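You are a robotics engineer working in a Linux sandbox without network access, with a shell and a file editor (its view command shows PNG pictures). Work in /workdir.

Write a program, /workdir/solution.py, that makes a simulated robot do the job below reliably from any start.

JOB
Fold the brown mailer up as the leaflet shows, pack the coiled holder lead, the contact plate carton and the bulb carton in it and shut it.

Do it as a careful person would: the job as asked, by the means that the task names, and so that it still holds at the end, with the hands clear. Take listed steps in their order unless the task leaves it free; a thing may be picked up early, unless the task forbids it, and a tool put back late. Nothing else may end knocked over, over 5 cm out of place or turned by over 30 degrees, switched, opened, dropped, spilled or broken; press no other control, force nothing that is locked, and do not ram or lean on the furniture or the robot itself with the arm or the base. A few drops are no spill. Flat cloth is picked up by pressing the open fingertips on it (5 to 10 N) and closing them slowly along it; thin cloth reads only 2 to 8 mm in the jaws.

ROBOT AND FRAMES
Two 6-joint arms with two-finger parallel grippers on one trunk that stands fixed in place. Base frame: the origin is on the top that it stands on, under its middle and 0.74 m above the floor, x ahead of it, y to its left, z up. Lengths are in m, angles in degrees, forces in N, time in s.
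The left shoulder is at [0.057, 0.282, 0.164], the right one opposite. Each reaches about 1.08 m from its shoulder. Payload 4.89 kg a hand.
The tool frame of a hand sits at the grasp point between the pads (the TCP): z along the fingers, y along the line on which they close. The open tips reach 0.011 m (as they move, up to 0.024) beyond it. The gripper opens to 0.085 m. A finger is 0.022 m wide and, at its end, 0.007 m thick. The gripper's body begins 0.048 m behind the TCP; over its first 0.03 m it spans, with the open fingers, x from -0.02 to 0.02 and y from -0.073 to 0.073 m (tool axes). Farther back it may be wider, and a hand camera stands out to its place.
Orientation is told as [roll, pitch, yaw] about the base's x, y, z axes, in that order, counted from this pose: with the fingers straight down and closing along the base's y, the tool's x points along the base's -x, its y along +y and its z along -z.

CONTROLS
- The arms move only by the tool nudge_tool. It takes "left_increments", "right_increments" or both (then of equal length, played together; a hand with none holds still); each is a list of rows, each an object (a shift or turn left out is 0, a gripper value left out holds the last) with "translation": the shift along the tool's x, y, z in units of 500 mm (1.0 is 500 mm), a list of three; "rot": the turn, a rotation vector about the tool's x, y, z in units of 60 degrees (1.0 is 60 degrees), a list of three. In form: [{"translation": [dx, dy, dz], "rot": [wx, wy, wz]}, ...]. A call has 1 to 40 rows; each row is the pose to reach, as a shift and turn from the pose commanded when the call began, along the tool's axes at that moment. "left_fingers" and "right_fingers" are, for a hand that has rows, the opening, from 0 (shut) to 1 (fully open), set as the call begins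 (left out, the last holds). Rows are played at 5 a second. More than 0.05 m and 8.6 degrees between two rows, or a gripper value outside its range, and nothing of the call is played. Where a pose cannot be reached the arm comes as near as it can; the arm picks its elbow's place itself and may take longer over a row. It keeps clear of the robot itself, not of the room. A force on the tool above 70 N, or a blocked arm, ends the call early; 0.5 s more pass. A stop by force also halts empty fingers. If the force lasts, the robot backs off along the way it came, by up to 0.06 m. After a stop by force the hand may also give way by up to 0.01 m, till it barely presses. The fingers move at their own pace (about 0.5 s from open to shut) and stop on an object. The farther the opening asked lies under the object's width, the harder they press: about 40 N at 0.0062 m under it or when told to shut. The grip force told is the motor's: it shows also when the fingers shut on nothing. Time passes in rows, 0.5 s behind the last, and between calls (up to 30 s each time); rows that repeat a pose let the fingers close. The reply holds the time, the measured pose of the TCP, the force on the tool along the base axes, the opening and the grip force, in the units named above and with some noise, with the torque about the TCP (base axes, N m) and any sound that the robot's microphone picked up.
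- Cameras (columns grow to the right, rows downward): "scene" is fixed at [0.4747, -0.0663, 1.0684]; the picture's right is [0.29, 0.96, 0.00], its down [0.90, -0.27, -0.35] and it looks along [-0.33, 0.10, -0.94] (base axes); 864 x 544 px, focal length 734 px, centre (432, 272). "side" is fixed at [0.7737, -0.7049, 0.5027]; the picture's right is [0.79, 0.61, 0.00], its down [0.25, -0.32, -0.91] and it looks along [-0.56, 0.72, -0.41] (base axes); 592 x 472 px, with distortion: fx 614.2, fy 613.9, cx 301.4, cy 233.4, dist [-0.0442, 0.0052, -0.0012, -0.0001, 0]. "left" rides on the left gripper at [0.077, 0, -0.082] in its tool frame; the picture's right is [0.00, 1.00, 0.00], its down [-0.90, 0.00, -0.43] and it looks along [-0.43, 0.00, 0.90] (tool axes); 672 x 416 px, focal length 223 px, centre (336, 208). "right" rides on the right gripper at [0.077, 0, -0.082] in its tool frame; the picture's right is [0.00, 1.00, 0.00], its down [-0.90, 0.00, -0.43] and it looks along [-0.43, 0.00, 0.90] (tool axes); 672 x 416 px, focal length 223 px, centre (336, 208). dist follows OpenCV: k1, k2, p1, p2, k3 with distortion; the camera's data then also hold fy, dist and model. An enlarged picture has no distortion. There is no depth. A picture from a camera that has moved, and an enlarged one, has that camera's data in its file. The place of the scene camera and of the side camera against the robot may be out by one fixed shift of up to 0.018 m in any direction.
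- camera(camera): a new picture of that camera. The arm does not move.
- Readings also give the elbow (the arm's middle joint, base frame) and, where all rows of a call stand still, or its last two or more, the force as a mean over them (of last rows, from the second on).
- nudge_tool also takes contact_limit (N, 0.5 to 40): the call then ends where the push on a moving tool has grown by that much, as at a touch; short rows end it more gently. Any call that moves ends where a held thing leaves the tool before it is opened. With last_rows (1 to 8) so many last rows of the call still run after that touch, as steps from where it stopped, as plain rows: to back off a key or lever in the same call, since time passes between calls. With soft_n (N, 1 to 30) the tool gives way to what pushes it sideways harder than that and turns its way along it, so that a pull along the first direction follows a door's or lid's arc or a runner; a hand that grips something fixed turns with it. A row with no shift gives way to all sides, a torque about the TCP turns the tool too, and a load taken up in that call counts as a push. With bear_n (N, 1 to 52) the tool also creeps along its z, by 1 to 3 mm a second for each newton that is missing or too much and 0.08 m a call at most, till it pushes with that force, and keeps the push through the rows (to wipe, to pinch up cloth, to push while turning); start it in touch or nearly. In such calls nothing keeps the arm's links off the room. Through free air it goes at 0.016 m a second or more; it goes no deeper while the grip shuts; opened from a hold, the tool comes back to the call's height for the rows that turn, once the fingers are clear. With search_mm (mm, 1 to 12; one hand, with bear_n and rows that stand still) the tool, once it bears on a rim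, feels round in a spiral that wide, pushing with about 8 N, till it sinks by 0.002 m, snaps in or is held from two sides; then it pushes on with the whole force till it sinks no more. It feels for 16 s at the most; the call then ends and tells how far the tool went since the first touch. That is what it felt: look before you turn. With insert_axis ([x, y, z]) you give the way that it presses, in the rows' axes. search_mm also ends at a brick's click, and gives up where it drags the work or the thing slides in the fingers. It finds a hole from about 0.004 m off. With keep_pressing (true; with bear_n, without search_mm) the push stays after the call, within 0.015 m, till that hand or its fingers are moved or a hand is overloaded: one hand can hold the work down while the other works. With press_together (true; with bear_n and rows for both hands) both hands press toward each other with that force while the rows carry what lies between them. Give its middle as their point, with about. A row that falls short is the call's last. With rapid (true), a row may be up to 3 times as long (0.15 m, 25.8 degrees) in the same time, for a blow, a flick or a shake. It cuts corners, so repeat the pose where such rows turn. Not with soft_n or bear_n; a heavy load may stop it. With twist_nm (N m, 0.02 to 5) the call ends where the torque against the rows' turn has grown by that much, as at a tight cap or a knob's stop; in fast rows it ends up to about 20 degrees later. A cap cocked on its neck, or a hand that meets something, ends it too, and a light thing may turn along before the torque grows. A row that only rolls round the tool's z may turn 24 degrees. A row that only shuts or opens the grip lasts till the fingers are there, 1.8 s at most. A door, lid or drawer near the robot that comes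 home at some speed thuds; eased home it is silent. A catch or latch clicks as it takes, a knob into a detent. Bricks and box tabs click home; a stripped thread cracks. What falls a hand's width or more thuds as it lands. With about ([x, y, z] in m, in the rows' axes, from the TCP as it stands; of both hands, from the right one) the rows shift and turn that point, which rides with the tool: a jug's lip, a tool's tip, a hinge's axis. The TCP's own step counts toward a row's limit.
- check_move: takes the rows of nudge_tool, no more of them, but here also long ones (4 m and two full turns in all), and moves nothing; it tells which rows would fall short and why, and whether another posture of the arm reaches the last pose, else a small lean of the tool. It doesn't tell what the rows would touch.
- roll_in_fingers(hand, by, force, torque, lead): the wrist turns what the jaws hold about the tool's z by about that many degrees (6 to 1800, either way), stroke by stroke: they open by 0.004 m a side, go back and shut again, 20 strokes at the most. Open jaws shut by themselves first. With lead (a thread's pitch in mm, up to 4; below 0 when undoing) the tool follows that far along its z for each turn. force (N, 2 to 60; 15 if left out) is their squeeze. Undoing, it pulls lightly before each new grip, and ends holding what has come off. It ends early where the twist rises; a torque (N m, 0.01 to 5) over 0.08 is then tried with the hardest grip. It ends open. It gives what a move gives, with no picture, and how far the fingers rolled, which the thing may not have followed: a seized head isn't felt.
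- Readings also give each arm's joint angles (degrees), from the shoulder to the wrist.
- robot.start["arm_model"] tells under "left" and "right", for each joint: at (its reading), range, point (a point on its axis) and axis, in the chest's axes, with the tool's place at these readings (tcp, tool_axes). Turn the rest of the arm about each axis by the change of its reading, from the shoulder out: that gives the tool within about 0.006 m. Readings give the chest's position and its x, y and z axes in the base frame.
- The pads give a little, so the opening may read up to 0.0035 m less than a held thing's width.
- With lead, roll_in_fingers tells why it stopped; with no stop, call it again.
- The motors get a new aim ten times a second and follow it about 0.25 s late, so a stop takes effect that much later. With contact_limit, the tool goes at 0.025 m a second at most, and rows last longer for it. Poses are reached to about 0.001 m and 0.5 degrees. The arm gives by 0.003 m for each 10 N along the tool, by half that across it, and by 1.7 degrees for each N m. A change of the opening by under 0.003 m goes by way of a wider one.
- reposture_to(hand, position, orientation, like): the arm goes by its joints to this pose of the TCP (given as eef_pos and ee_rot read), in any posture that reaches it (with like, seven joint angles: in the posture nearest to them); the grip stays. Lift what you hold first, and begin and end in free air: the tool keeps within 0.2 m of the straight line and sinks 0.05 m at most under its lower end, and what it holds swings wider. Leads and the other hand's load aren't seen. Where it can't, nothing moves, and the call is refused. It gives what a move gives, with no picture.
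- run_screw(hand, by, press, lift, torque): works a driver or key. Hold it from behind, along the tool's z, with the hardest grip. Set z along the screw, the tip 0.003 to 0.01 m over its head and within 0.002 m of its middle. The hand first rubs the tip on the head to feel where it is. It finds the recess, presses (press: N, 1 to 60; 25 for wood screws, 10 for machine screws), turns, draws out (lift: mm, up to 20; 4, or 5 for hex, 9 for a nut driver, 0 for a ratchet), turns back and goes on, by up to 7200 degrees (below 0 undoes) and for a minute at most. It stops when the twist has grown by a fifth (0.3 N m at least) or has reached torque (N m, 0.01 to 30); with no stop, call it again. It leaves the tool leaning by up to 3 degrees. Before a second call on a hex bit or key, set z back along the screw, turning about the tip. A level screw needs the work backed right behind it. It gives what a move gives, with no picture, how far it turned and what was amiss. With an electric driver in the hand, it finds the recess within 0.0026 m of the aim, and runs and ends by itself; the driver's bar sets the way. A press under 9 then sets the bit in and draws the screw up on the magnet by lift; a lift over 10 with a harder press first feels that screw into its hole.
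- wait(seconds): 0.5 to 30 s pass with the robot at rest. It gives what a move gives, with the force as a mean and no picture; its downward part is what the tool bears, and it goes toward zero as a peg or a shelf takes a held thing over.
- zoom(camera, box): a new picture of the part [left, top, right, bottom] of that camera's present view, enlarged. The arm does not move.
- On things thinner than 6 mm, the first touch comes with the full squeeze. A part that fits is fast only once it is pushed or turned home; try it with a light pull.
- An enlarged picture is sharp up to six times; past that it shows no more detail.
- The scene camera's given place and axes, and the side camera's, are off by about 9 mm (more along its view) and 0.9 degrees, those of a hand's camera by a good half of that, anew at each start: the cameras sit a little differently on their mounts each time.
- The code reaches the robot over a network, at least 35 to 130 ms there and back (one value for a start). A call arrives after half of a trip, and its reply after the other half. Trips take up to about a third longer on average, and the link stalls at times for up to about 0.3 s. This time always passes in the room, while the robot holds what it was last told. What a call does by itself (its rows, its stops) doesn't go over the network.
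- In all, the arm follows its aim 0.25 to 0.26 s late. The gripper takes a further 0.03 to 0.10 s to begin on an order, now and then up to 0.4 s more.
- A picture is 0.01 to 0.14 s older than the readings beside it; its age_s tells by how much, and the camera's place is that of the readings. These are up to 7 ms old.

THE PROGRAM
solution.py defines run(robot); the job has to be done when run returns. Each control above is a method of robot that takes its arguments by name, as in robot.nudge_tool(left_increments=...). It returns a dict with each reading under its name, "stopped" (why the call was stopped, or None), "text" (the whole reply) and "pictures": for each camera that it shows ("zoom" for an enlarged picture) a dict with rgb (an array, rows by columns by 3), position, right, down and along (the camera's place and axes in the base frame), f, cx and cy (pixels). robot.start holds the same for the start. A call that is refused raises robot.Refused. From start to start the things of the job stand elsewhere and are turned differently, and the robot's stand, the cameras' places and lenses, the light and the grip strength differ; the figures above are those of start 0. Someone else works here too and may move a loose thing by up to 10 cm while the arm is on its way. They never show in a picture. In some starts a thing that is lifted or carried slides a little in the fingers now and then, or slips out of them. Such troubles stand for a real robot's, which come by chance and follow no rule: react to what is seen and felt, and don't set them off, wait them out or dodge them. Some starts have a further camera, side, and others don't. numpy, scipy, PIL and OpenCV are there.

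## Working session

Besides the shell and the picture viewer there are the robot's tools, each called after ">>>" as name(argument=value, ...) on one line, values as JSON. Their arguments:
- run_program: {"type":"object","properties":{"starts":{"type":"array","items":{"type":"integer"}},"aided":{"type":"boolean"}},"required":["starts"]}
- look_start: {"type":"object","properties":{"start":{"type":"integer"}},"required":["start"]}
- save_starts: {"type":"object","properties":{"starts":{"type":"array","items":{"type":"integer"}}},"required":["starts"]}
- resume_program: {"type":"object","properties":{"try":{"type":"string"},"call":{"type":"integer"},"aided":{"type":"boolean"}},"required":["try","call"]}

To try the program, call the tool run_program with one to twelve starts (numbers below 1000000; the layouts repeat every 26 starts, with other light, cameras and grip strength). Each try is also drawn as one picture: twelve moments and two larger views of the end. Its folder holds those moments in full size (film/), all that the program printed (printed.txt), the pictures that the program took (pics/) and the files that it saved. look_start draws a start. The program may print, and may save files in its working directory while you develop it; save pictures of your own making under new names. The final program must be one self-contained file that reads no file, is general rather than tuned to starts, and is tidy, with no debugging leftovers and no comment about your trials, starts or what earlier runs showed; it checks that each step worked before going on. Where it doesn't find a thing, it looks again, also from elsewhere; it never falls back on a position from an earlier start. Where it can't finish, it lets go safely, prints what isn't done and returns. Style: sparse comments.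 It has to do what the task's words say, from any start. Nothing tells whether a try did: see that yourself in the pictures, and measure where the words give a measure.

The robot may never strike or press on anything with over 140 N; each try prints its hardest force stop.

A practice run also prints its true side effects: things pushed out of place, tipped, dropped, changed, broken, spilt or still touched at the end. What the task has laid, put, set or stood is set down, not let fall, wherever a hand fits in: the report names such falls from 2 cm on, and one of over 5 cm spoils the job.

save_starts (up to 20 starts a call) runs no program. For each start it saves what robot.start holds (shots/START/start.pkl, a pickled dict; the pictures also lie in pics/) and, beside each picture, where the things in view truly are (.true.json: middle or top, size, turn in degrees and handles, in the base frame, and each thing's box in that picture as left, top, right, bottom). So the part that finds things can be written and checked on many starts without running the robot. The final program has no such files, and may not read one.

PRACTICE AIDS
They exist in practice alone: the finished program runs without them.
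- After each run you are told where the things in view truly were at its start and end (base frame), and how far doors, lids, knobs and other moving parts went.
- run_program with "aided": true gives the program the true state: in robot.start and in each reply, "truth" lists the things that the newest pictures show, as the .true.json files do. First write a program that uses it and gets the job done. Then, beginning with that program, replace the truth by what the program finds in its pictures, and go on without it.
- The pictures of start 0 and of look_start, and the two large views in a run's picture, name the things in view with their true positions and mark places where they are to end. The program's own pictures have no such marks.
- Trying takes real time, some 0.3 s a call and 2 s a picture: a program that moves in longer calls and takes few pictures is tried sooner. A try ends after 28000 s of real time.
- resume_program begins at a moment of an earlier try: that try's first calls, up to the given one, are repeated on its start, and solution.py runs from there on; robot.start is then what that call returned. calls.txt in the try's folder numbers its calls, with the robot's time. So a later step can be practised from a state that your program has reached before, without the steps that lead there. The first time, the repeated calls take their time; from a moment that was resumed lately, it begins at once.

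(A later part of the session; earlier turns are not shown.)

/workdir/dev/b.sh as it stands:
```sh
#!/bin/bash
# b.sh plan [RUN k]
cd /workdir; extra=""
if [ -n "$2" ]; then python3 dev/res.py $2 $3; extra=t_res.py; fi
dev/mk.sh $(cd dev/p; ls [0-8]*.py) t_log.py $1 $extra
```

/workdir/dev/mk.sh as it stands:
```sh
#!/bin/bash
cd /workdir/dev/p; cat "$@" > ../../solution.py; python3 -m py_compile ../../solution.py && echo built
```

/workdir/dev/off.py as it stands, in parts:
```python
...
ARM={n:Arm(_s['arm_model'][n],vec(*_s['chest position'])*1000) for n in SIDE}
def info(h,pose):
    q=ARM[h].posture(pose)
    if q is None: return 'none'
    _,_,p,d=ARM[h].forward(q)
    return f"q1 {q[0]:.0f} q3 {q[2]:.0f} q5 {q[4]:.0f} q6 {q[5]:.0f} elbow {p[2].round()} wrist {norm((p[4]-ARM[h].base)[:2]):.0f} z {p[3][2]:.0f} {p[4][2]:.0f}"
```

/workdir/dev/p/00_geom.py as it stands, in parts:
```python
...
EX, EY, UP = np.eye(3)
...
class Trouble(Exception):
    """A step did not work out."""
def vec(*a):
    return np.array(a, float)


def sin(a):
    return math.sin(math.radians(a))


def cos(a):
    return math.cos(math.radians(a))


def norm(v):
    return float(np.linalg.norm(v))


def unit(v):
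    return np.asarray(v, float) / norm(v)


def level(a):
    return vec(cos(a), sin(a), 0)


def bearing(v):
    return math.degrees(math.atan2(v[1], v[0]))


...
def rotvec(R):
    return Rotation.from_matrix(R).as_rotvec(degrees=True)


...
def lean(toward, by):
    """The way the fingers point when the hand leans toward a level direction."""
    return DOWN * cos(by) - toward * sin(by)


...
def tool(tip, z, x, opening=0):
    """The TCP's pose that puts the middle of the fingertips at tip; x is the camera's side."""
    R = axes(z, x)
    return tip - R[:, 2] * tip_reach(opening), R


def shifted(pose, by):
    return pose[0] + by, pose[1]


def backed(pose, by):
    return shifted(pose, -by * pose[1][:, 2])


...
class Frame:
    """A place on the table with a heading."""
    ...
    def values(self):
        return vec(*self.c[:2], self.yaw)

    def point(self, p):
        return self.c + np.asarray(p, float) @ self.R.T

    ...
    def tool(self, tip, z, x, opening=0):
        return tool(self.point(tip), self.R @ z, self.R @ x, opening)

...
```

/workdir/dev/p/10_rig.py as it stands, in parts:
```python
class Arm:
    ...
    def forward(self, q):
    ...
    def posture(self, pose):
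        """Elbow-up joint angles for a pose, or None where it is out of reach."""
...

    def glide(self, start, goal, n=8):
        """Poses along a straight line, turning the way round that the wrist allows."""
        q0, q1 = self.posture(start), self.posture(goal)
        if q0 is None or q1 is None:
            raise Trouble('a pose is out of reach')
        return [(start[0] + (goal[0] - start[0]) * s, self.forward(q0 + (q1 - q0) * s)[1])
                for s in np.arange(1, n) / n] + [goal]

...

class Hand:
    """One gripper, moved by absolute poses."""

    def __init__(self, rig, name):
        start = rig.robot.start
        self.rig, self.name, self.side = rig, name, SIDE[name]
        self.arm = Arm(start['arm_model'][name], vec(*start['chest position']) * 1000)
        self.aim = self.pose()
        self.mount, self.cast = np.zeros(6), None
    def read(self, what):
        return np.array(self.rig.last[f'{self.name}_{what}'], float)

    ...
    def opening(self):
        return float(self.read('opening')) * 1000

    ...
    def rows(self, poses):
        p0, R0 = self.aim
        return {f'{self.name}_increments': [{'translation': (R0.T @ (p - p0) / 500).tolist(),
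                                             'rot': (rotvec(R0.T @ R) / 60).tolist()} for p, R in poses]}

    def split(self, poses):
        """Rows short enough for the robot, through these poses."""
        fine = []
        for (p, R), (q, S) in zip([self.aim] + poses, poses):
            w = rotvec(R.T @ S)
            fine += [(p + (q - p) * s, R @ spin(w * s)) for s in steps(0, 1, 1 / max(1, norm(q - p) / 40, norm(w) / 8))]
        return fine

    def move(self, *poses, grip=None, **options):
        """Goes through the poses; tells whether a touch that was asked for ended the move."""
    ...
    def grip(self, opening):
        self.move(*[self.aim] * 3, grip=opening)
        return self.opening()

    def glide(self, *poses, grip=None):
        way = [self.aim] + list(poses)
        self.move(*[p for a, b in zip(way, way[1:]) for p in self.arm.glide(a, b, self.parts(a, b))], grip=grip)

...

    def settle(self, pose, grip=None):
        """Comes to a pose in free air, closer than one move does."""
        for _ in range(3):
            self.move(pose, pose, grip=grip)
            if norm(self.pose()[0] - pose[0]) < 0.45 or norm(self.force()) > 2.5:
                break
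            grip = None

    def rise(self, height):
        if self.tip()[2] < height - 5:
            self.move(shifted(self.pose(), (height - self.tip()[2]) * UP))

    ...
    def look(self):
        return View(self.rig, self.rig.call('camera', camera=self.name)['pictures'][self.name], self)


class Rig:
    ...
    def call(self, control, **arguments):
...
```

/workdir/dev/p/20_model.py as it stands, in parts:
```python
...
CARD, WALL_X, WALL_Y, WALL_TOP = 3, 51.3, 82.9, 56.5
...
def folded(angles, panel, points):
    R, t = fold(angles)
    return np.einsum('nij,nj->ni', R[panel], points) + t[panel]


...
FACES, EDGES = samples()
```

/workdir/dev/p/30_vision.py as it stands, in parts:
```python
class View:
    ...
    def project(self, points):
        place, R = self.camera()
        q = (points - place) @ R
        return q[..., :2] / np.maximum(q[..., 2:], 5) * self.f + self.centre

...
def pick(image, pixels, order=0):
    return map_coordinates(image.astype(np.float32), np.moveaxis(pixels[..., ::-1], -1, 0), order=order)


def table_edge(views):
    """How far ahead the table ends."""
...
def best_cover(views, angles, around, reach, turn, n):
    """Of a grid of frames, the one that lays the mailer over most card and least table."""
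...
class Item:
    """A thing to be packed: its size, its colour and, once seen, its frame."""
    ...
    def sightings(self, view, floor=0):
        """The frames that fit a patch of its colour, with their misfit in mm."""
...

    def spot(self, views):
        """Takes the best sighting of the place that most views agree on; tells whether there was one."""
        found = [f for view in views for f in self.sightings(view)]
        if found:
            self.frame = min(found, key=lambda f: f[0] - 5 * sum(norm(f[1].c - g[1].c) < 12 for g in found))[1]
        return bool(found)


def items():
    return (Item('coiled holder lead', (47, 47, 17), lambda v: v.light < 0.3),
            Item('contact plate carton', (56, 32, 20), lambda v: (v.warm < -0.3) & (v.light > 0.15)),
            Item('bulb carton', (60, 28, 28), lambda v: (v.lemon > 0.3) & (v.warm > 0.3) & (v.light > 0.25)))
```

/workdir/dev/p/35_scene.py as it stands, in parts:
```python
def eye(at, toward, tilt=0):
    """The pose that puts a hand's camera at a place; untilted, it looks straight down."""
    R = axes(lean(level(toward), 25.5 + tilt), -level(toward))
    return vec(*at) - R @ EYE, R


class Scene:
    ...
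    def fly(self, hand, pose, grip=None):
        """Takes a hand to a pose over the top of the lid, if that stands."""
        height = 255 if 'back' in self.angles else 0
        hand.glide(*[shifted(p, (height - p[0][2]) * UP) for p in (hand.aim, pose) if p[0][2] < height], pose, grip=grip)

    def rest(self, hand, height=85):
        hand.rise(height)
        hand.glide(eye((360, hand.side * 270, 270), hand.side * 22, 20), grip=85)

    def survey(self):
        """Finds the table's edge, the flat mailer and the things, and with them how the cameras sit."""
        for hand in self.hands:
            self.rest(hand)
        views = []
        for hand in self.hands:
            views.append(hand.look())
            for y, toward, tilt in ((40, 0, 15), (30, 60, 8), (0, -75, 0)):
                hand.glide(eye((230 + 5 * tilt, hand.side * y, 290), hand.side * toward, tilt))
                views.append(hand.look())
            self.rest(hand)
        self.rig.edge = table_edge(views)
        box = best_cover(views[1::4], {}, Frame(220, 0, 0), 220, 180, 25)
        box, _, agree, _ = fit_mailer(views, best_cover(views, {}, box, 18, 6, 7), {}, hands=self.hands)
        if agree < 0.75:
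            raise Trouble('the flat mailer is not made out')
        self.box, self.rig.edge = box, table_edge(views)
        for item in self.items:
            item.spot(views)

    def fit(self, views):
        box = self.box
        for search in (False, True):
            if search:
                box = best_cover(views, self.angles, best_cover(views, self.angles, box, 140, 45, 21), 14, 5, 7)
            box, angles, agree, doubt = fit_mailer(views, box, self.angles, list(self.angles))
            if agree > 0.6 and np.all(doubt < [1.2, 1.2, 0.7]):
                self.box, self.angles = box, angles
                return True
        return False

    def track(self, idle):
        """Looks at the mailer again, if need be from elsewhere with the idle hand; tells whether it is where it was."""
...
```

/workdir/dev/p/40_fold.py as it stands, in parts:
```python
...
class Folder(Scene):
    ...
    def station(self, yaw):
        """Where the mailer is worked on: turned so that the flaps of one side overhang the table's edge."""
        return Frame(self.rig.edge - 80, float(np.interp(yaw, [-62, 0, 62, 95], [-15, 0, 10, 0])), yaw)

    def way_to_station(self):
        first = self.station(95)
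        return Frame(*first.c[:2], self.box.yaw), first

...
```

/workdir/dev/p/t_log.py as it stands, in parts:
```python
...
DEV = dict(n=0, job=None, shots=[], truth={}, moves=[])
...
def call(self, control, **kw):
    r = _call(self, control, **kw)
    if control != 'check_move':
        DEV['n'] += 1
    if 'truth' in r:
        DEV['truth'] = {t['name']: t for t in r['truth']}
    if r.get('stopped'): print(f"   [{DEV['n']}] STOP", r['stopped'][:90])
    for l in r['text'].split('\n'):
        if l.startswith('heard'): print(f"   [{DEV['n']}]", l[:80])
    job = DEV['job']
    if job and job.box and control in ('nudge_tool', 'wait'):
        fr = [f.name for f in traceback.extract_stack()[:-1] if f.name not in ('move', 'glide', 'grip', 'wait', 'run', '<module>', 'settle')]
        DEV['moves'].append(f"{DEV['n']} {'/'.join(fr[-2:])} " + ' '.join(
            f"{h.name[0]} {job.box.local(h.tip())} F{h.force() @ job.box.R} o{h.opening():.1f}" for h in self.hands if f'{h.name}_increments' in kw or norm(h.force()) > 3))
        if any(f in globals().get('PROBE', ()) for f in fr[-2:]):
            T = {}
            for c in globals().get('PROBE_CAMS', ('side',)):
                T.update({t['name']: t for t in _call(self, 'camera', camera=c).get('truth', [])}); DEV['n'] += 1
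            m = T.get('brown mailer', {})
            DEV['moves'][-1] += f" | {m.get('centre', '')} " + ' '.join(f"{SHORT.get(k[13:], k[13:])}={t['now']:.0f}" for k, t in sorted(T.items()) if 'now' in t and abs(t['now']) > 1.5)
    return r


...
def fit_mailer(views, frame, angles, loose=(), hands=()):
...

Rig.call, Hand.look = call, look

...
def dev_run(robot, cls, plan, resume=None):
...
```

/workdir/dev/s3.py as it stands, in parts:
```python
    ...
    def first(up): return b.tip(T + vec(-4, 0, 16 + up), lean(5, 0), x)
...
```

```bash
cd /workdir && python3 - <<'EOF'
p='/workdir/dev/p/10_rig.py'; s=open(p).read()
a=s.index("    def glide(self, start, goal, n=8):"); b=s.index("class Hand:")
s=s[:a]+'''    def glide(self, start, goal, arc):
        """Poses along a straight line, or an arc about the base, turning the way round that the wrist allows."""
        q0, q1 = self.posture(start), self.posture(goal)
        if q0 is None or q1 is None:
            raise Trouble('a pose is out of reach')
        if norm(rotvec(start[1].T @ goal[1])) < 5 and norm(start[0] - goal[0]) < 100:
            return [goal]
        way = []
        for s in np.arange(1, 7) / 7:
            line, (swung, R, _) = start[0] + (goal[0] - start[0]) * s, self.forward(q0 + (q1 - q0) * s)[:3]
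            way.append((vec(*swung[:2], line[2]) if arc else line, R))
        return way + [goal]

    def roomy(self, pose):
        """Whether the arm keeps off its own shoulder, what stands behind the trunk and the wall on the left."""
        q = self.posture(pose)
        if q is None:
            return False
        elbow, forearm, wrist = self.forward(q)[2][2:5]
        return norm((wrist - self.base)[:2]) > 280 and min(forearm[0], wrist[0]) > -70 and max(elbow[1], forearm[1] - 20) < 485


'''+s[b:]
a=s.index("    def glide(self, *poses, grip=None):"); b=s.index("    def settle")
s=s[:a]+'''    def way(self, poses, arc):
        return [p for a, b in zip((self.aim,) + poses, poses) for p in self.arm.glide(a, b, arc)]

    def glide(self, *poses, grip=None, arc=False):
        self.move(*self.way(poses, arc), grip=grip)

    def can(self, *poses):
        return (all(self.arm.roomy(pose) for pose in poses)
                and 'fall short' not in self.rig.call('check_move', **self.rows(self.way(poses, True)))['text'])

'''+s[b:]
open(p,'w').write(s)

p='/workdir/dev/p/30_vision.py'; s=open(p).read()
a=s.index("    def spot(self, views):"); b=s.index("def items():")
s=s[:a]+'''    def spot(self, views):
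        """Takes the best sighting of the place that most views agree on; tells whether there was one."""
        found = [f for view in views for f in self.sightings(view)]
        if not found:
            return False
        best = min(found, key=lambda f: f[0] - 5 * sum(norm(f[1].c - g[1].c) < 12 for g in found))[1]
        before = self.frame.yaw if self.frame else 0
        self.frame = Frame(*best.c[:2], 0 if self.round else before + (best.yaw - before + 90) % 180 - 90)
        return True

    def distance(self, point):
        """How far a point lies beside its outline."""
        local = np.abs(self.frame.local(point)[..., :2])
        if self.round:
            return np.linalg.norm(local, axis=-1) - self.size[0] / 2
        return np.linalg.norm(np.maximum(local - self.size[:2] / 2, 0), axis=-1)


'''+s[b:]
open(p,'w').write(s)

p='/workdir/dev/p/35_scene.py'; s=open(p).read()
a=s.index("    def survey(self):"); b=s.index("    def fit(self, views):")
s=s[:a]+'''    def look_round(self, hand):
        self.rest(hand)
        views = [hand.look()]
        for y, toward, tilt in ((40, 0, 15), (30, 60, 8), (0, -75, 0)):
            self.fly(hand, eye((230 + 5 * tilt, hand.side * y, 365 if self.angles else 290), hand.side * toward, tilt))
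            views.append(hand.look())
        self.rest(hand)
        return views

    def survey(self):
        """Finds the table's edge, the flat mailer and the things, and with them how the cameras sit."""
        self.rest(self.right)
        views = self.look_round(self.left) + self.look_round(self.right)
        self.rig.edge = table_edge(views)
        box = best_cover(views[1::4], {}, Frame(220, 0, 0), 220, 180, 25)
        box, _, agree, _ = fit_mailer(views, best_cover(views, {}, box, 18, 6, 7), {}, hands=self.hands)
        if agree < 0.75:
            raise Trouble('the flat mailer is not made out')
        self.box, self.rig.edge = box, table_edge(views)
        for item in self.items:
            if not item.spot(views):
                self.find(item, self.right)

    def find(self, item, hand):
        if not (item.spot([hand.look()]) or any(item.spot(self.look_round(h)) for h in (hand, self.hand(-hand.side)))):
            raise Trouble(f'the {item.name} is not found')

'''+s[b:]
s=s.replace("""    def rest(self, hand, height=85):
        hand.rise(height)
""","""    def rest(self, hand):
        hand.rise(85)
""")
open(p,'w').write(s)
EOF
cat > dev/p/50_pack.py <<'EOF'


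class Grasp:
    """A way to take a thing: the hand leans toward one of its ends, with the camera on that side (1) or opposite (-1)."""

    def __init__(self, item, turn, tilt, camera, high):
        self.item, self.turn, self.tilt, self.camera = item, turn, tilt, camera
        self.width = item.size[0 if turn % 180 else 1]
        self.along, self.up = (8, item.size[2] - 8) if high else (-3, 2.5 + 11 * sin(tilt))

    def at(self, frame, floor=0):
        toward = level(frame.yaw + self.turn)
        tip = frame.c + self.along * toward + (floor + self.up) * UP
        return tool(tip, lean(toward, self.tilt), self.camera * toward, self.width)

    def near(self, frame):
        return backed(self.at(frame), 40 / cos(self.tilt))

    def over(self, frame):
        return backed(self.at(frame), 80)


class Packer(Folder):
    """Moving the things: out of the flaps' way before the folding, into the tray after it."""

    def others(self, item):
        return [other for other in self.items if other is not item]

    def inside(self, item):
        x, y, _ = self.box.local(item.frame.c)
        return abs(x) < WALL_X - 10 and abs(y) < WALL_Y - 15

    def grasps(self, item, packing):
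        """The grasps that the nearer arm can make, best first."""
        frame, hand = item.frame, self.hand(item.frame.c[1])
        outward = bearing(unit(frame.c - hand.arm.base) + 0.7 * EX)
        options = [Grasp(item, turn, tilt, camera, packing and item is self.bulb)
                   for turn in range(0, 360, 20 if item.round else 180 if packing else 90)
                   for tilt, camera in ((30, -1), (30, 1), (40, -1), (50, -1))[:2 if packing else 4]]
        options.sort(key=lambda g: g.tilt / 30 + g.camera / 3 + g.width / 60 - cos(frame.yaw + g.turn - outward))
        lid = self.station(0).point((-60, 0, 0))
        for grasp in options:
            pose = grasp.at(frame)
            fingers = pose[0] + np.outer([1, -1], pose[1][:, 1]) * (grasp.width / 2 + 19)
            if (all(other.distance(fingers).min() > 13 for other in self.others(item))
                    and (not packing or norm((backed(pose, 240)[0] - lid)[:2]) > 210) and hand.can(grasp.over(frame), pose)):
                yield grasp

    def take(self, hand, grasp):
        """Looks at the thing from close by and lifts it; tells whether it was still there and came along."""
        item, before = grasp.item, grasp.item.frame
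        hand.glide(grasp.over(before), grip=min(85, grasp.width + 24), arc=True)
        self.find(item, hand)
        if (norm(item.frame.c - before.c) > 12 or abs(item.frame.yaw - before.yaw) > 20
                or norm(hand.aim[0] - grasp.over(before)[0]) > 10):
            return False
        hand.move(grasp.near(item.frame))
        if not hand.move(grasp.at(item.frame), contact_limit=8):
            hand.grip(grasp.width - 5)
        hand.move(grasp.near(item.frame))
        return self.holds(hand, grasp)

    def holds(self, hand, grasp):
        return hand.read('grip_force') > 8 and abs(hand.opening() - grasp.width) < 6

    def set_down(self, hand, grasp, goal, floor):
        """Lowers the held thing till it stands and lets it go; tells whether it came all the way down."""
        pose = grasp.at(goal, floor)
        hand.move(shifted(pose, 12 * UP), *[shifted(pose, up * UP) for up in (9, 6, 4, 2, 0, -1, -1)], contact_limit=4)
        if hand.pose()[0][2] > pose[0][2] + 14:
            return False
        hand.grip(grasp.width + 7)
        hand.move(backed(pose, 85))
        grasp.item.frame = goal
        return True

    def swept(self):
        """The places on the table that the mailer passes over while it is folded."""
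        stages = (({}, (self.box,) + self.way_to_station()),
                  ({'front': 90, 'back': 90}, [self.station(yaw) for yaw in (95, 62, 0, -62)]))
        return np.concatenate([frame.point(folded(angles, *FACES)) for angles, way in stages
                               for a, b in zip(way, way[1:]) for frame in a.toward(b)])[:, :2]

    def free_places(self, item, swept):
        """Bare places near the table's edge, nearest first."""
        hand = self.hand(item.frame.c[1])
        self.rest(hand)
        view, patch = hand.look(), np.array([r * level(a) for r in (0, 20, 42) for a in range(0, 360, 30)])
        places = [vec(self.rig.edge - x, hand.side * y, 0) for x in (55, 85, 115) for y in range(250, 420, 20)]
        return sorted((p for p in places if norm(p - hand.arm.base) > 175 and np.linalg.norm(swept - p[:2], axis=1).min() > 62
                       and all(other.distance(p) > 58 for other in self.others(item))
                       and np.mean(pick(view.table, view.project(p + patch)) + (item.distance(p + patch) < 25) > 0) > 0.85),
                      key=lambda p: norm(p - item.frame.c))

    def park(self, item, swept):
        """Moves a thing to a free place and turns it so that it can be taken for packing."""
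        hand, places = self.hand(item.frame.c[1]), self.free_places(item, swept)
        for grasp, place in itertools.product(itertools.islice(self.grasps(item, False), 3), places[:6]):
            for off in (0, 30, -30) if item.round or grasp.turn % 180 == 0 else (45, -45):
                goal = Frame(*place[:2], bearing(place - hand.arm.base) + off - grasp.turn)
                if hand.can(grasp.over(item.frame), grasp.near(item.frame), grasp.at(goal, 40), grasp.at(goal)):
                    if self.take(hand, grasp):
                        hand.glide(grasp.at(goal, 40), arc=True)
                        if self.holds(hand, grasp) and not self.set_down(hand, grasp, goal, 0):
                            raise Trouble(f'the {item.name} cannot be set down')
                    self.find(item, hand)
                    return self.rest(hand)
        raise Trouble(f'no way is found to move the {item.name} aside')

    def clear_table(self):
        swept = self.swept()
        points = np.column_stack([swept, np.zeros(len(swept))])
        for _ in range(8):
            item = next((item for item in sorted(self.items, key=lambda i: -i.frame.c[0])
                         if item.distance(points).min() < 22 or not next(self.grasps(item, True), None)), None)
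            if item is None:
                return
            self.park(item, swept)
        raise Trouble('the table cannot be cleared for folding')

    def put_in(self, item, x, y):
        """One attempt to bring a thing from the table into the tray."""
        hand = self.hand(item.frame.c[1])

        def goal(dx=0, dy=0):
            return Frame(*self.box.point((x + dx, y + dy, 0))[:2], self.box.yaw - grasp.turn)

        def beside():
            return grasp.at(goal(25, hand.side * 200 - y), 40)

        for grasp in self.grasps(item, True):
            if hand.can(grasp.over(item.frame), grasp.near(item.frame), beside(), grasp.at(goal(25), 72), grasp.at(goal(), CARD)):
                break
        else:
            return self.park(item, self.box.point(folded(self.angles, *FACES))[:, :2])
        if self.take(hand, grasp):
            hand.glide(beside(), arc=True)
            self.track(self.hand(-hand.side))
        for _ in range(3):
            if not self.holds(hand, grasp):
                self.rest(hand)
                return self.find(item, hand)
            hand.move(grasp.at(goal(25, hand.side * 150 - y), 72), grasp.at(goal(25), 72), grasp.at(goal(), 72))
            if self.holds(hand, grasp) and self.set_down(hand, grasp, goal(), CARD):
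                return self.look_in(hand, item)
            hand.move(grasp.at(goal(), 72), grasp.at(goal(25), 72), grasp.at(goal(25, hand.side * 200 - y), 72))
            self.track(self.hand(-hand.side))
        raise Trouble(f'the {item.name} does not go into the tray')

    def look_in(self, hand, item):
        hand.glide(eye(self.box.point((15, 0, 235)), self.box.yaw), grip=60)
        self.find(item, hand)

    def push(self, hand, item, goal):
        """Shut fingertips slide a thing along the tray."""
        x, y, _ = self.box.local(item.frame.c)
        way = math.copysign(1, goal - y)
        reach = (way * (y - self.box.local(item.frame.point(item.corners))[:, 1])).max() + 6.5

        def at(centre, up=0):
            return self.pose((x - 6, centre - way * reach, CARD + item.size[2] - 2 + up), lean(EX, 30), -EX)

        hand.glide(at(y - 5 * way, 50), grip=0)
        if not hand.move(at(y - 5 * way), contact_limit=4):
            hand.move(at(goal), at(goal))
        hand.move(at(goal - 2 * way) if abs(hand.aim[0] - at(goal)[0]).max() < 3 else hand.aim)
        hand.move(backed(hand.aim, 70))
        self.look_in(hand, item)

    def pack(self, item, x, y, goal):
        """Sets a thing down where the gripper fits between the walls and slides it on to its place."""
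        hand = self.hand(item.frame.c[1])
        for _ in range(6):
            self.put_in(item, x, y)
            if self.inside(item):
                break
        else:
            raise Trouble(f'the {item.name} is not in the tray')
        for _ in range(3):
            if abs(self.box.local(item.frame.c)[1]) < abs(goal) - 3.5 and goal != y:
                self.push(hand, item, goal)
        self.rest(hand)

    def pack_all(self):
        self.pack(self.coil, -14, -10, -38)
        self.pack(self.plates, -6, 22, 45)
        self.pack(self.bulb, -4, 3, 3)
EOF
python3 - <<'EOF'
p='/workdir/dev/p/t_log.py'; s=open(p).read()
s=s.replace("Rig.call, Hand.look = call, look","""_spot = Item.spot


def spot(self, views):
    ok = _spot(self, views)
    t, job = DEV['truth'].get(self.name), DEV['job']
    print(f"   [{DEV['n']}] spot {self.name[:5]} {views[-1].hand.name[0]}{len(views)}", self.frame.values() if ok else None,
          'local' if ok and job.box and norm(self.frame.c - job.box.c) < 100 else '', job.box.local(self.frame.c)[:2] if ok and job.box and norm(self.frame.c - job.box.c) < 100 else '',
          'true' if t else '', (vec(*t['centre']) * 1000, t['yaw']) if t else '')
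    return ok


Rig.call, Hand.look, Item.spot = call, look, spot""")
s=s.replace("""    if r.get('stopped'): print""","""    if control == 'check_move':
        t = r['text'].split('truth')[0]
        DEV['moves'].append('check ' + t[:230].replace('\\n', ' '))
        return r
    if r.get('stopped') and 'as was asked' not in r['stopped']: print""")
s=s.replace("""o{h.opening():.1f}" for h""","""o{h.opening():.1f} g{h.read('grip_force'):.0f}" for h""")
open(p,'w').write(s)
EOF
cat > dev/p/t_pack.py <<'EOF'

PROBE = ()


def plan(j):
    for k in range(17): yield 'skip', None
    yield 'track', lambda: j.track(j.left)
    yield 'coil', lambda: j.pack(j.coil, -14, -10, -38)
    yield 'plate', lambda: j.pack(j.plates, -6, 22, 45)
    yield 'bulb', lambda: j.pack(j.bulb, -4, 3, 3)
    yield 'track', lambda: j.track(j.left)


def run(robot):
    dev_run(robot, Packer, plan, globals().get('RESUME'))
EOF
dev/b.sh t_pack.py 055 17
```

```text
resume 055_start18 call 251
built
```

>>> resume_program(try="055_start18", call=251, aided=true)

```text
start 18: the program ran to its end; ended at 449 s after 6 calls; force stops 0; side effects: none; picture: runs/056_start18/film.png
truly, at the start (base frame, m): brown mailer middle [0.15, 0.033, 0.002], turned 121.0 degrees; coiled holder lead middle [0.054, -0.284, 0.009], turned -71.0 degrees; brown mailer inside top [0.147, 0.031, 0.003], turned 121.0 degrees; contact plate carton middle [0.028, 0.292, 0.01], turned -122.0 degrees; bulb carton middle [0.224, 0.384, 0.014], turned -107.0 degrees; brown mailer left front ear middle [0.269, -0.016, 0.002], turned to -0.0 degrees (shut 90.0, open 0.0); brown mailer front wall middle [0.218, 0.073, 0.002], turned to 0.0 degrees (shut 90.0, open 0.0); brown mailer left outer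 wall middle [0.206, -0.063, 0.002], turned to -0.0 degrees (shut 90.0, open 0.0); brown mailer left wall top middle [0.222, -0.089, 0.002], turned to -0.0 degrees (shut 90.0, open 0.0); brown mailer left inner wall middle [0.237, -0.115, 0.002], turned to -0.0 degrees (shut 90.0, open 0.0); brown mailer right front ear middle [0.165, 0.16, 0.002], turned to -0.0 degrees (shut 90.0, open 0.0); brown mailer left back ear middle [0.135, -0.095, 0.002], turned to 0.0 degrees (shut 90.0, open 0.0); brown mailer right outer wall middle [0.094, 0.128, 0.002], turned to -0.0 degrees (shut 90.0, open 0.0)
truly, at the end (base frame, m): brown mailer middle [0.222, 0.002, 0.002], turned 91.0 degrees; coiled holder lead middle [0.054, -0.284, 0.009], turned -71.0 degrees; brown mailer inside top [0.218, 0.002, 0.003], turned 91.0 degrees; contact plate carton middle [0.028, 0.292, 0.01], turned -122.0 degrees; bulb carton middle [0.224, 0.384, 0.014], turned -107.0 degrees; brown mailer right wall top middle [0.22, 0.082, 0.056], turned to 91.5 degrees (shut 90.0, open 0.0); brown mailer left wall top middle [0.223, -0.078, 0.057], turned to 85.3 degrees (shut 90.0, open 0.0); brown mailer right outer wall middle [0.22, 0.085, 0.029], turned to 89.5 degrees (shut 90.0, open 0.0); brown mailer left outer wall middle [0.223, -0.082, 0.029], turned to 89.5 degrees (shut 90.0, open 0.0); brown mailer right inner wall middle [0.22, 0.078, 0.03], turned to 87.7 degrees (shut 90.0, open 0.0); brown mailer left inner wall middle [0.223, -0.074, 0.03], turned to 93.9 degrees (shut 90.0, open 0.0); brown mailer left lid wing middle [0.179, -0.07, 0.109], turned to 93.5 degrees (shut 90.0, open 0.0); brown mailer right lid wing middle [0.176, 0.072, 0.109], turned to 93.7 degrees (shut 90.0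, open 0.0); brown mailer left back ear middle [0.191, -0.079, 0.03], turned to 89.4 degrees (shut 90.0, open 0.0); brown mailer right back ear middle [0.188, 0.081, 0.03], turned to 89.4 degrees (shut 90.0, open 0.0); brown mailer front wall middle [0.273, 0.003, 0.029], turned to 90.2 degrees (shut 90.0, open 0.0)
truly, parts that move: brown mailer left front ear turns from 90 (shut) to 0 (open) degrees: -0 at the start, -0 to 89.4 on the way, 89.4 at the end; brown mailer front wall turns from 90 (shut) to 0 (open) degrees: 0 at the start, 0 to 90.6 on the way, 90.2 at the end; brown mailer left outer wall turns from 90 (shut) to 0 (open) degrees: -0 at the start, -0 to 89.5 on the way, 89.5 at the end; brown mailer left wall top turns from 90 (shut) to 0 (open) degrees: -0 at the start, -0 to 85.9 on the way, 85.3 at the end; brown mailer left inner wall turns from 90 (shut) to 0 (open) degrees: -0 at the start, -0 to 93.9 on the way, 93.9 at the end; brown mailer right front ear turns from 90 (shut) to 0 (open) degrees: -0 at the start, -0.9 to 171.3 on the way, 89.4 at the end; brown mailer left back ear turns from 90 (shut) to 0 (open) degrees: 0 at the start, 0 to 89.7 on the way, 89.4 at the end; brown mailer right outer wall turns from 90 (shut) to 0 (open) degrees: -0 at the start, -0 to 91 on the way, 89.5 at the end
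== 17 track at call 251
   [253] fit r2 [220.7   0.8   1.2] d [1.2 0.8 1.2] agree 0.98 [0.2 0.2 0.2] front=88 back=85 fe-=89 be-=89 outer-=89 top-=87 inner-=93 lid=-2 fe+=90 be+=89 outer+=89 top+=90 inner+=90 wing+=97 wing-=97
        true [0.222, 0.002, 0.002] 1.0 lt=85 rt=92 lo=90 ro=90 li=94 ri=88 lw=94 rw=94 lbe=89 rbe=89 F=90
== 18 coil at call 253
ile "solution.py", line 1201, in dev_run
    step()
    ~~~~^^
  File "solution.py", line 1216, in <lambda>
    yield 'coil', lambda: j.pack(j.coil, -14, -10, -38)
                          ~~~~~~^^^^^^^^^^^^^^^^^^^^^^^
  File "solution.py", line 1087, in pack
    self.put_in(item, x, y)
    ~~~~~~~~~~~^^^^^^^^^^^^
  File "solution.py", line 1048, in put_in
    return self.park(item, self.box.point(folded(self.angles, *FACES))[:, :2])
           ~~~~~~~~~^^^^^^^^^^^^^^^^^^^^^^^^^^^^^^^^^^^^^^^^^^^^^^^^^^^^^^^^^^
  File "solution.py", line 1021, in park
    raise Trouble(f'no way is found to move the {item.name} aside')
<run_path>.Trouble: no way is found to move the coiled holder lead aside
```

```bash
cd /workdir
cat runs/056_start18/moves.txt | cut -c1-260 | head -20; cat > /tmp/g.py <<'EOF'
exec(open('/workdir/dev/off.py').read())
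it=items()[0]; it.frame=Frame(54,-284,0)
for tilt,cam in ((30,-1),(30,1),(40,-1),(50,-1)):
    for turn in range(40,140,20):
        g=Grasp(it,turn,tilt,cam,False)
        print(tilt,cam,turn,ARM['right'].roomy(g.at(it.frame)),ARM['right'].roomy(g.over(it.frame)),info('right',g.at(it.frame)))
EOF
python3 /tmp/g.py
```

```text
254 free_places/rest r [ 121.9 -269.5  148.7] F[ 0.5 -0.3  0.8] o85.1 g0
30 -1 40 False False q1 33 q3 157 q5 94 q6 -6 elbow [ -97. -512.  548.] wrist 173 z 285 285
30 -1 60 False False q1 45 q3 156 q5 97 q6 -13 elbow [ -50. -519.  562.] wrist 185 z 284 284
30 -1 80 False False q1 56 q3 155 q5 102 q6 -21 elbow [ -19. -523.  569.] wrist 192 z 282 282
30 -1 100 False False q1 66 q3 155 q5 106 q6 -31 elbow [   2. -531.  570.] wrist 192 z 279 279
30 -1 120 False False q1 74 q3 157 q5 111 q6 -41 elbow [  18. -545.  568.] wrist 184 z 273 273
30 1 40 False False q1 33 q3 157 q5 94 q6 174 elbow [ -97. -512.  548.] wrist 173 z 285 285
30 1 60 False False q1 45 q3 156 q5 97 q6 167 elbow [ -50. -520.  562.] wrist 185 z 284 284
30 1 80 False False q1 56 q3 155 q5 102 q6 159 elbow [ -19. -524.  569.] wrist 192 z 282 282
30 1 100 False False q1 66 q3 155 q5 106 q6 149 elbow [   2. -531.  570.] wrist 192 z 279 279
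30 1 120 False False q1 74 q3 157 q5 111 q6 139 elbow [  18. -545.  568.] wrist 184 z 273 273
40 -1 40 False False q1 34 q3 153 q5 94 q6 -5 elbow [ -16. -463.  580.] wrist 208 z 275 275
40 -1 60 False False q1 47 q3 150 q5 98 q6 -10 elbow [  15. -459.  585.] wrist 224 z 274 274
40 -1 80 False True q1 59 q3 149 q5 103 q6 -16 elbow [  31. -455.  587.] wrist 232 z 273 273
40 -1 100 False True q1 70 q3 150 q5 109 q6 -24 elbow [  40. -456.  587.] wrist 232 z 270 270
40 -1 120 False False q1 81 q3 151 q5 114 q6 -32 elbow [  45. -466.  586.] wrist 222 z 265 265
50 -1 40 False True q1 35 q3 148 q5 94 q6 -3 elbow [  54. -415.  589.] wrist 245 z 256 256
50 -1 60 False True q1 49 q3 145 q5 99 q6 -7 elbow [  68. -400.  589.] wrist 264 z 256 256
50 -1 80 False True q1 61 q3 144 q5 104 q6 -12 elbow [  69. -389.  588.] wrist 273 z 255 255
50 -1 100 False True q1 73 q3 144 q5 110 q6 -18 elbow [  63. -386.  588.] wrist 272 z 253 253
50 -1 120 False False q1 85 q3 146 q5 116 q6 -25 elbow [  56. -392.  588.] wrist 262 z 250 250
```

```bash
cd /workdir; ls dev dev/p; wc -l dev/p/*; cat dev/p/00_geom.py dev/p/10_rig.py
```

```text
dev:
b.sh
e1.py
e2.py
edges.py
fake.py
geo.py
lib.py
mk.sh
model.py
mont.py
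off.py
ortho.py
p
res.py
s0.py
s2.py
s3.py
show.py
steps.py
x.py

dev/p:
00_geom.py
10_rig.py
20_model.py
30_vision.py
35_scene.py
40_fold.py
50_pack.py
t_fold.py
t_log.py
t_pack.py
t_res.py
t_seat.py
t_survey.py
  114 dev/p/00_geom.py
  204 dev/p/10_rig.py
   62 dev/p/20_model.py
  201 dev/p/30_vision.py
   92 dev/p/35_scene.py
  240 dev/p/40_fold.py
  187 dev/p/50_pack.py
   25 dev/p/t_fold.py
  108 dev/p/t_log.py
   15 dev/p/t_pack.py
    2 dev/p/t_res.py
   29 dev/p/t_seat.py
   27 dev/p/t_survey.py
 1306 total
"""Folds the mailer, packs the coil and the two cartons in it and shuts it. Lengths are in mm, angles in degrees."""
import itertools
import math

import cv2
import numpy as np
from scipy.ndimage import map_coordinates
from scipy.optimize import least_squares
from scipy.spatial.transform import Rotation

EX, EY, UP = np.eye(3)
DOWN = -UP
SIDE = {'left': 1, 'right': -1}
EYE = np.array([77.0, 0, -82])


class Trouble(Exception):
    """A step did not work out."""


def vec(*a):
    return np.array(a, float)


def sin(a):
    return math.sin(math.radians(a))


def cos(a):
    return math.cos(math.radians(a))


def norm(v):
    return float(np.linalg.norm(v))


def unit(v):
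    return np.asarray(v, float) / norm(v)


def level(a):
    return vec(cos(a), sin(a), 0)


def bearing(v):
    return math.degrees(math.atan2(v[1], v[0]))


def spin(v):
    return cv2.Rodrigues(np.radians(np.asarray(v, float)))[0]


def rotvec(R):
    return Rotation.from_matrix(R).as_rotvec(degrees=True)


def axes(z, x):
    z = unit(z)
    x = unit(x - z * np.dot(x, z))
    return np.column_stack([x, np.cross(z, x), z])


def lean(toward, by):
    """The way the fingers point when the hand leans toward a level direction."""
    return DOWN * cos(by) - toward * sin(by)


def tip_reach(opening):
    return float(np.interp(opening, [10, 30, 50, 70, 85], [24, 23, 20.5, 16, 11]))


def tool(tip, z, x, opening=0):
    """The TCP's pose that puts the middle of the fingertips at tip; x is the camera's side."""
    R = axes(z, x)
    return tip - R[:, 2] * tip_reach(opening), R


def shifted(pose, by):
    return pose[0] + by, pose[1]


def backed(pose, by):
    return shifted(pose, -by * pose[1][:, 2])


def steps(a, b, most):
    return np.linspace(a, b, max(1, math.ceil(abs(b - a) / most)) + 1)[1:]


class Frame:
    """A place on the table with a heading."""

    def __init__(self, x, y, yaw):
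        self.c, self.yaw, self.R = vec(x, y, 0), yaw, spin(UP * yaw)

    def values(self):
        return vec(*self.c[:2], self.yaw)

    def point(self, p):
        return self.c + np.asarray(p, float) @ self.R.T

    def local(self, p):
        return (p - self.c) @ self.R

    def tool(self, tip, z, x, opening=0):
        return tool(self.point(tip), self.R @ z, self.R @ x, opening)

    def carry(self, pose, goal):
        """Where a pose that is fixed to this frame comes when the frame moves to goal."""
        return goal.point(self.local(pose[0])), goal.R @ self.R.T @ pose[1]

    def toward(self, goal):
        a, b = self.values(), goal.values()
        return [Frame(*(a + (b - a) * s)) for s in steps(0, 1, 1 / max(1, norm((b - a) / [15, 15, 4])))]


class Arm:
    """Kinematics of one arm, from the model that the robot gives."""
    USED = [0, 1, 3, 4, 5, 6]

    def __init__(self, model, chest):
        self.at = np.array(model['at'])[self.USED]
        self.low, self.high = np.array(model['range'])[self.USED].T
        self.points = np.array(model['point'])[self.USED] * 1000 + chest
        self.dirs = np.array([unit(model['axis'][i]) for i in self.USED])
        self.tcp = np.array(model['tcp']) * 1000 + chest
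        self.tool = Rotation.from_matrix(np.array(model['tool_axes']).T).as_matrix()
        self.base = self.points[0] * [1, 1, 0]

    def forward(self, q):
        R, t, points, dirs = np.eye(3), np.zeros(3), [], []
        for p, a, d in zip(self.points, self.dirs, q - self.at):
            points.append(R @ p + t)
            dirs.append(R @ a)
            S = spin(a * d)
            R, t = R @ S, t + R @ (p - S @ p)
        return R @ self.tcp + t, R @ self.tool, np.array(points), np.array(dirs)

    def solve(self, pose, q):
        q = np.array(q, float)
        for _ in range(60):
            t, S, points, dirs = self.forward(q)
            error = np.concatenate([pose[0] - t, 300 * cv2.Rodrigues(pose[1] @ S.T)[0].ravel()])
            if norm(error) < 0.2:
                return q
            J = np.vstack([np.cross(dirs, t - points).T, 300 * dirs.T])
            d = np.degrees(J.T @ np.linalg.solve(J @ J.T + 10 * np.eye(6), error))
            q += d / max(1, np.abs(d).max() / 20)
        return None

    def posture(self, pose):
        """Elbow-up joint angles for a pose, or None where it is out of reach."""
        seed = vec(45, 0, 110, 110, 90, 0)
        _, S, _, dirs = self.forward(seed)
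        twist = Rotation.from_matrix(S.T @ pose[1]).as_quat()[2:]
        seed[5] = math.degrees(2 * math.atan2(*twist)) * np.dot(dirs[5], S[:, 2])
        q = self.solve(pose, seed)
        if q is None:
            return None
        q[5] = (q[5] + 180) % 360 - 180
        return q if np.all(q > self.low + 1) and np.all(q < self.high - 1) else None

    def glide(self, start, goal, arc):
        """Poses along a straight line, or an arc about the base, turning the way round that the wrist allows."""
        q0, q1 = self.posture(start), self.posture(goal)
        if q0 is None or q1 is None:
            raise Trouble('a pose is out of reach')
        if norm(rotvec(start[1].T @ goal[1])) < 5 and norm(start[0] - goal[0]) < 100:
            return [goal]
        way = []
        for s in np.arange(1, 7) / 7:
            line, (swung, R, _) = start[0] + (goal[0] - start[0]) * s, self.forward(q0 + (q1 - q0) * s)[:3]
            way.append((vec(*swung[:2], line[2]) if arc else line, R))
        return way + [goal]

    def roomy(self, pose):
        """Whether the arm keeps off its own shoulder, what stands behind the trunk and the wall on the left."""
        q = self.posture(pose)
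        if q is None:
            return False
        elbow, forearm, wrist = self.forward(q)[2][2:5]
        return norm((wrist - self.base)[:2]) > 280 and min(forearm[0], wrist[0]) > -70 and max(elbow[1], forearm[1] - 20) < 485


class Hand:
    """One gripper, moved by absolute poses."""

    def __init__(self, rig, name):
        start = rig.robot.start
        self.rig, self.name, self.side = rig, name, SIDE[name]
        self.arm = Arm(start['arm_model'][name], vec(*start['chest position']) * 1000)
        self.aim = self.pose()
        self.mount, self.cast = np.zeros(6), None

    def read(self, what):
        return np.array(self.rig.last[f'{self.name}_{what}'], float)

    def pose(self):
        R = Rotation.from_euler('xyz', self.read('ee_rot'), degrees=True).as_matrix()
        return self.read('eef_pos') * 1000, R @ np.diag([-1.0, 1, -1])

    def opening(self):
        return float(self.read('opening')) * 1000

    def tip(self):
        p, R = self.pose()
        return p + R[:, 2] * tip_reach(self.opening())

    def eye_height(self):
        p, R = self.pose()
        return (p + R @ EYE)[2]

    def force(self):
        return self.read('mean force' if f'{self.name}_mean force' in self.rig.last else 'force')

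    def joints(self):
        return self.read('joint angles')[Arm.USED]

    def rows(self, poses):
        p0, R0 = self.aim
        return {f'{self.name}_increments': [{'translation': (R0.T @ (p - p0) / 500).tolist(),
                                             'rot': (rotvec(R0.T @ R) / 60).tolist()} for p, R in poses]}

    def split(self, poses):
        """Rows short enough for the robot, through these poses."""
        fine = []
        for (p, R), (q, S) in zip([self.aim] + poses, poses):
            w = rotvec(R.T @ S)
            fine += [(p + (q - p) * s, R @ spin(w * s)) for s in steps(0, 1, 1 / max(1, norm(q - p) / 40, norm(w) / 8))]
        return fine

    def move(self, *poses, grip=None, **options):
        """Goes through the poses; tells whether a touch that was asked for ended the move."""
        todo, moving = list(poses), poses[-1] is not self.aim
        if norm(self.force()) < 2.5:
            self.aim = self.pose()
        for _ in range(12):
            todo = self.split(todo)
            n = next((i for i, (_, R) in enumerate(todo) if i == 40 or norm(rotvec(self.aim[1].T @ R)) > 150), len(todo))
            if grip is not None:
                options[f'{self.name}_fingers'] = min(1.0, grip / 85)
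            stopped = self.rig.call('nudge_tool', **self.rows(todo[:n]), **options)['stopped']
            if stopped:
                for hand in self.rig.hands:
                    hand.aim = hand.pose()
                if 'held thing' in stopped:
                    todo = todo[min(range(n), key=lambda i: norm(todo[i][0] - self.aim[0])):]
                    continue
                if 'contact_limit' in options and 'as was asked' in stopped:
                    return True
                raise Trouble(f'the {self.name} hand was {stopped.split(";")[0]}')
            self.aim, todo, grip = todo[n - 1], todo[n:], None
            options.pop(f'{self.name}_fingers', None)
            if moving and norm(self.pose()[0] - self.aim[0]) > 7 + 0.5 * norm(self.force()):
                self.aim = self.pose()
                raise Trouble(f'the {self.name} hand fell short')
            if not todo:
                return False
        raise Trouble(f'the {self.name} hand keeps stopping')

    def grip(self, opening):
        self.move(*[self.aim] * 3, grip=opening)
        return self.opening()

    def way(self, poses, arc):
        return [p for a, b in zip((self.aim,) + poses, poses) for p in self.arm.glide(a, b, arc)]

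    def glide(self, *poses, grip=None, arc=False):
        self.move(*self.way(poses, arc), grip=grip)

    def can(self, *poses):
        return (all(self.arm.roomy(pose) for pose in poses)
                and 'fall short' not in self.rig.call('check_move', **self.rows(self.way(poses, True)))['text'])

    def settle(self, pose, grip=None):
        """Comes to a pose in free air, closer than one move does."""
        for _ in range(3):
            self.move(pose, pose, grip=grip)
            if norm(self.pose()[0] - pose[0]) < 0.45 or norm(self.force()) > 2.5:
                break
            grip = None

    def rise(self, height):
        if self.tip()[2] < height - 5:
            self.move(shifted(self.pose(), (height - self.tip()[2]) * UP))

    def press(self, touching, force):
        """From a pose that just touches, presses down with about this force and keeps it up."""
        depth = 2
        while depth < force / 2 + 6:
            self.move(*[shifted(touching, depth * DOWN)] * 3)
            if self.force()[2] > 0.85 * force:
                return
            depth += np.clip((force - self.force()[2]) / 4, 0.5, 4)
        raise Trouble(f'the {self.name} hand finds nothing to press on')

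    def look(self):
        return View(self.rig, self.rig.call('camera', camera=self.name)['pictures'][self.name], self)


class Rig:
    def __init__(self, robot):
        self.robot, self.last, self.clicks, self.edge = robot, robot.start, 0, 280
        self.left, self.right = self.hands = [Hand(self, name) for name in SIDE]

    def call(self, control, **arguments):
        try:
            reply = getattr(self.robot, control)(**arguments)
        except self.robot.Refused as why:
            raise Trouble(f'{control} was refused: {why}') from why
        if 'left_eef_pos' in reply:
            self.last = reply
        self.clicks += sum(line.startswith('heard') and 'click' in line for line in reply['text'].split('\n'))
        return reply

    def wait(self, seconds):
        for _ in range(math.ceil(seconds / 30)):
            self.call('wait', seconds=min(seconds, 30))
```

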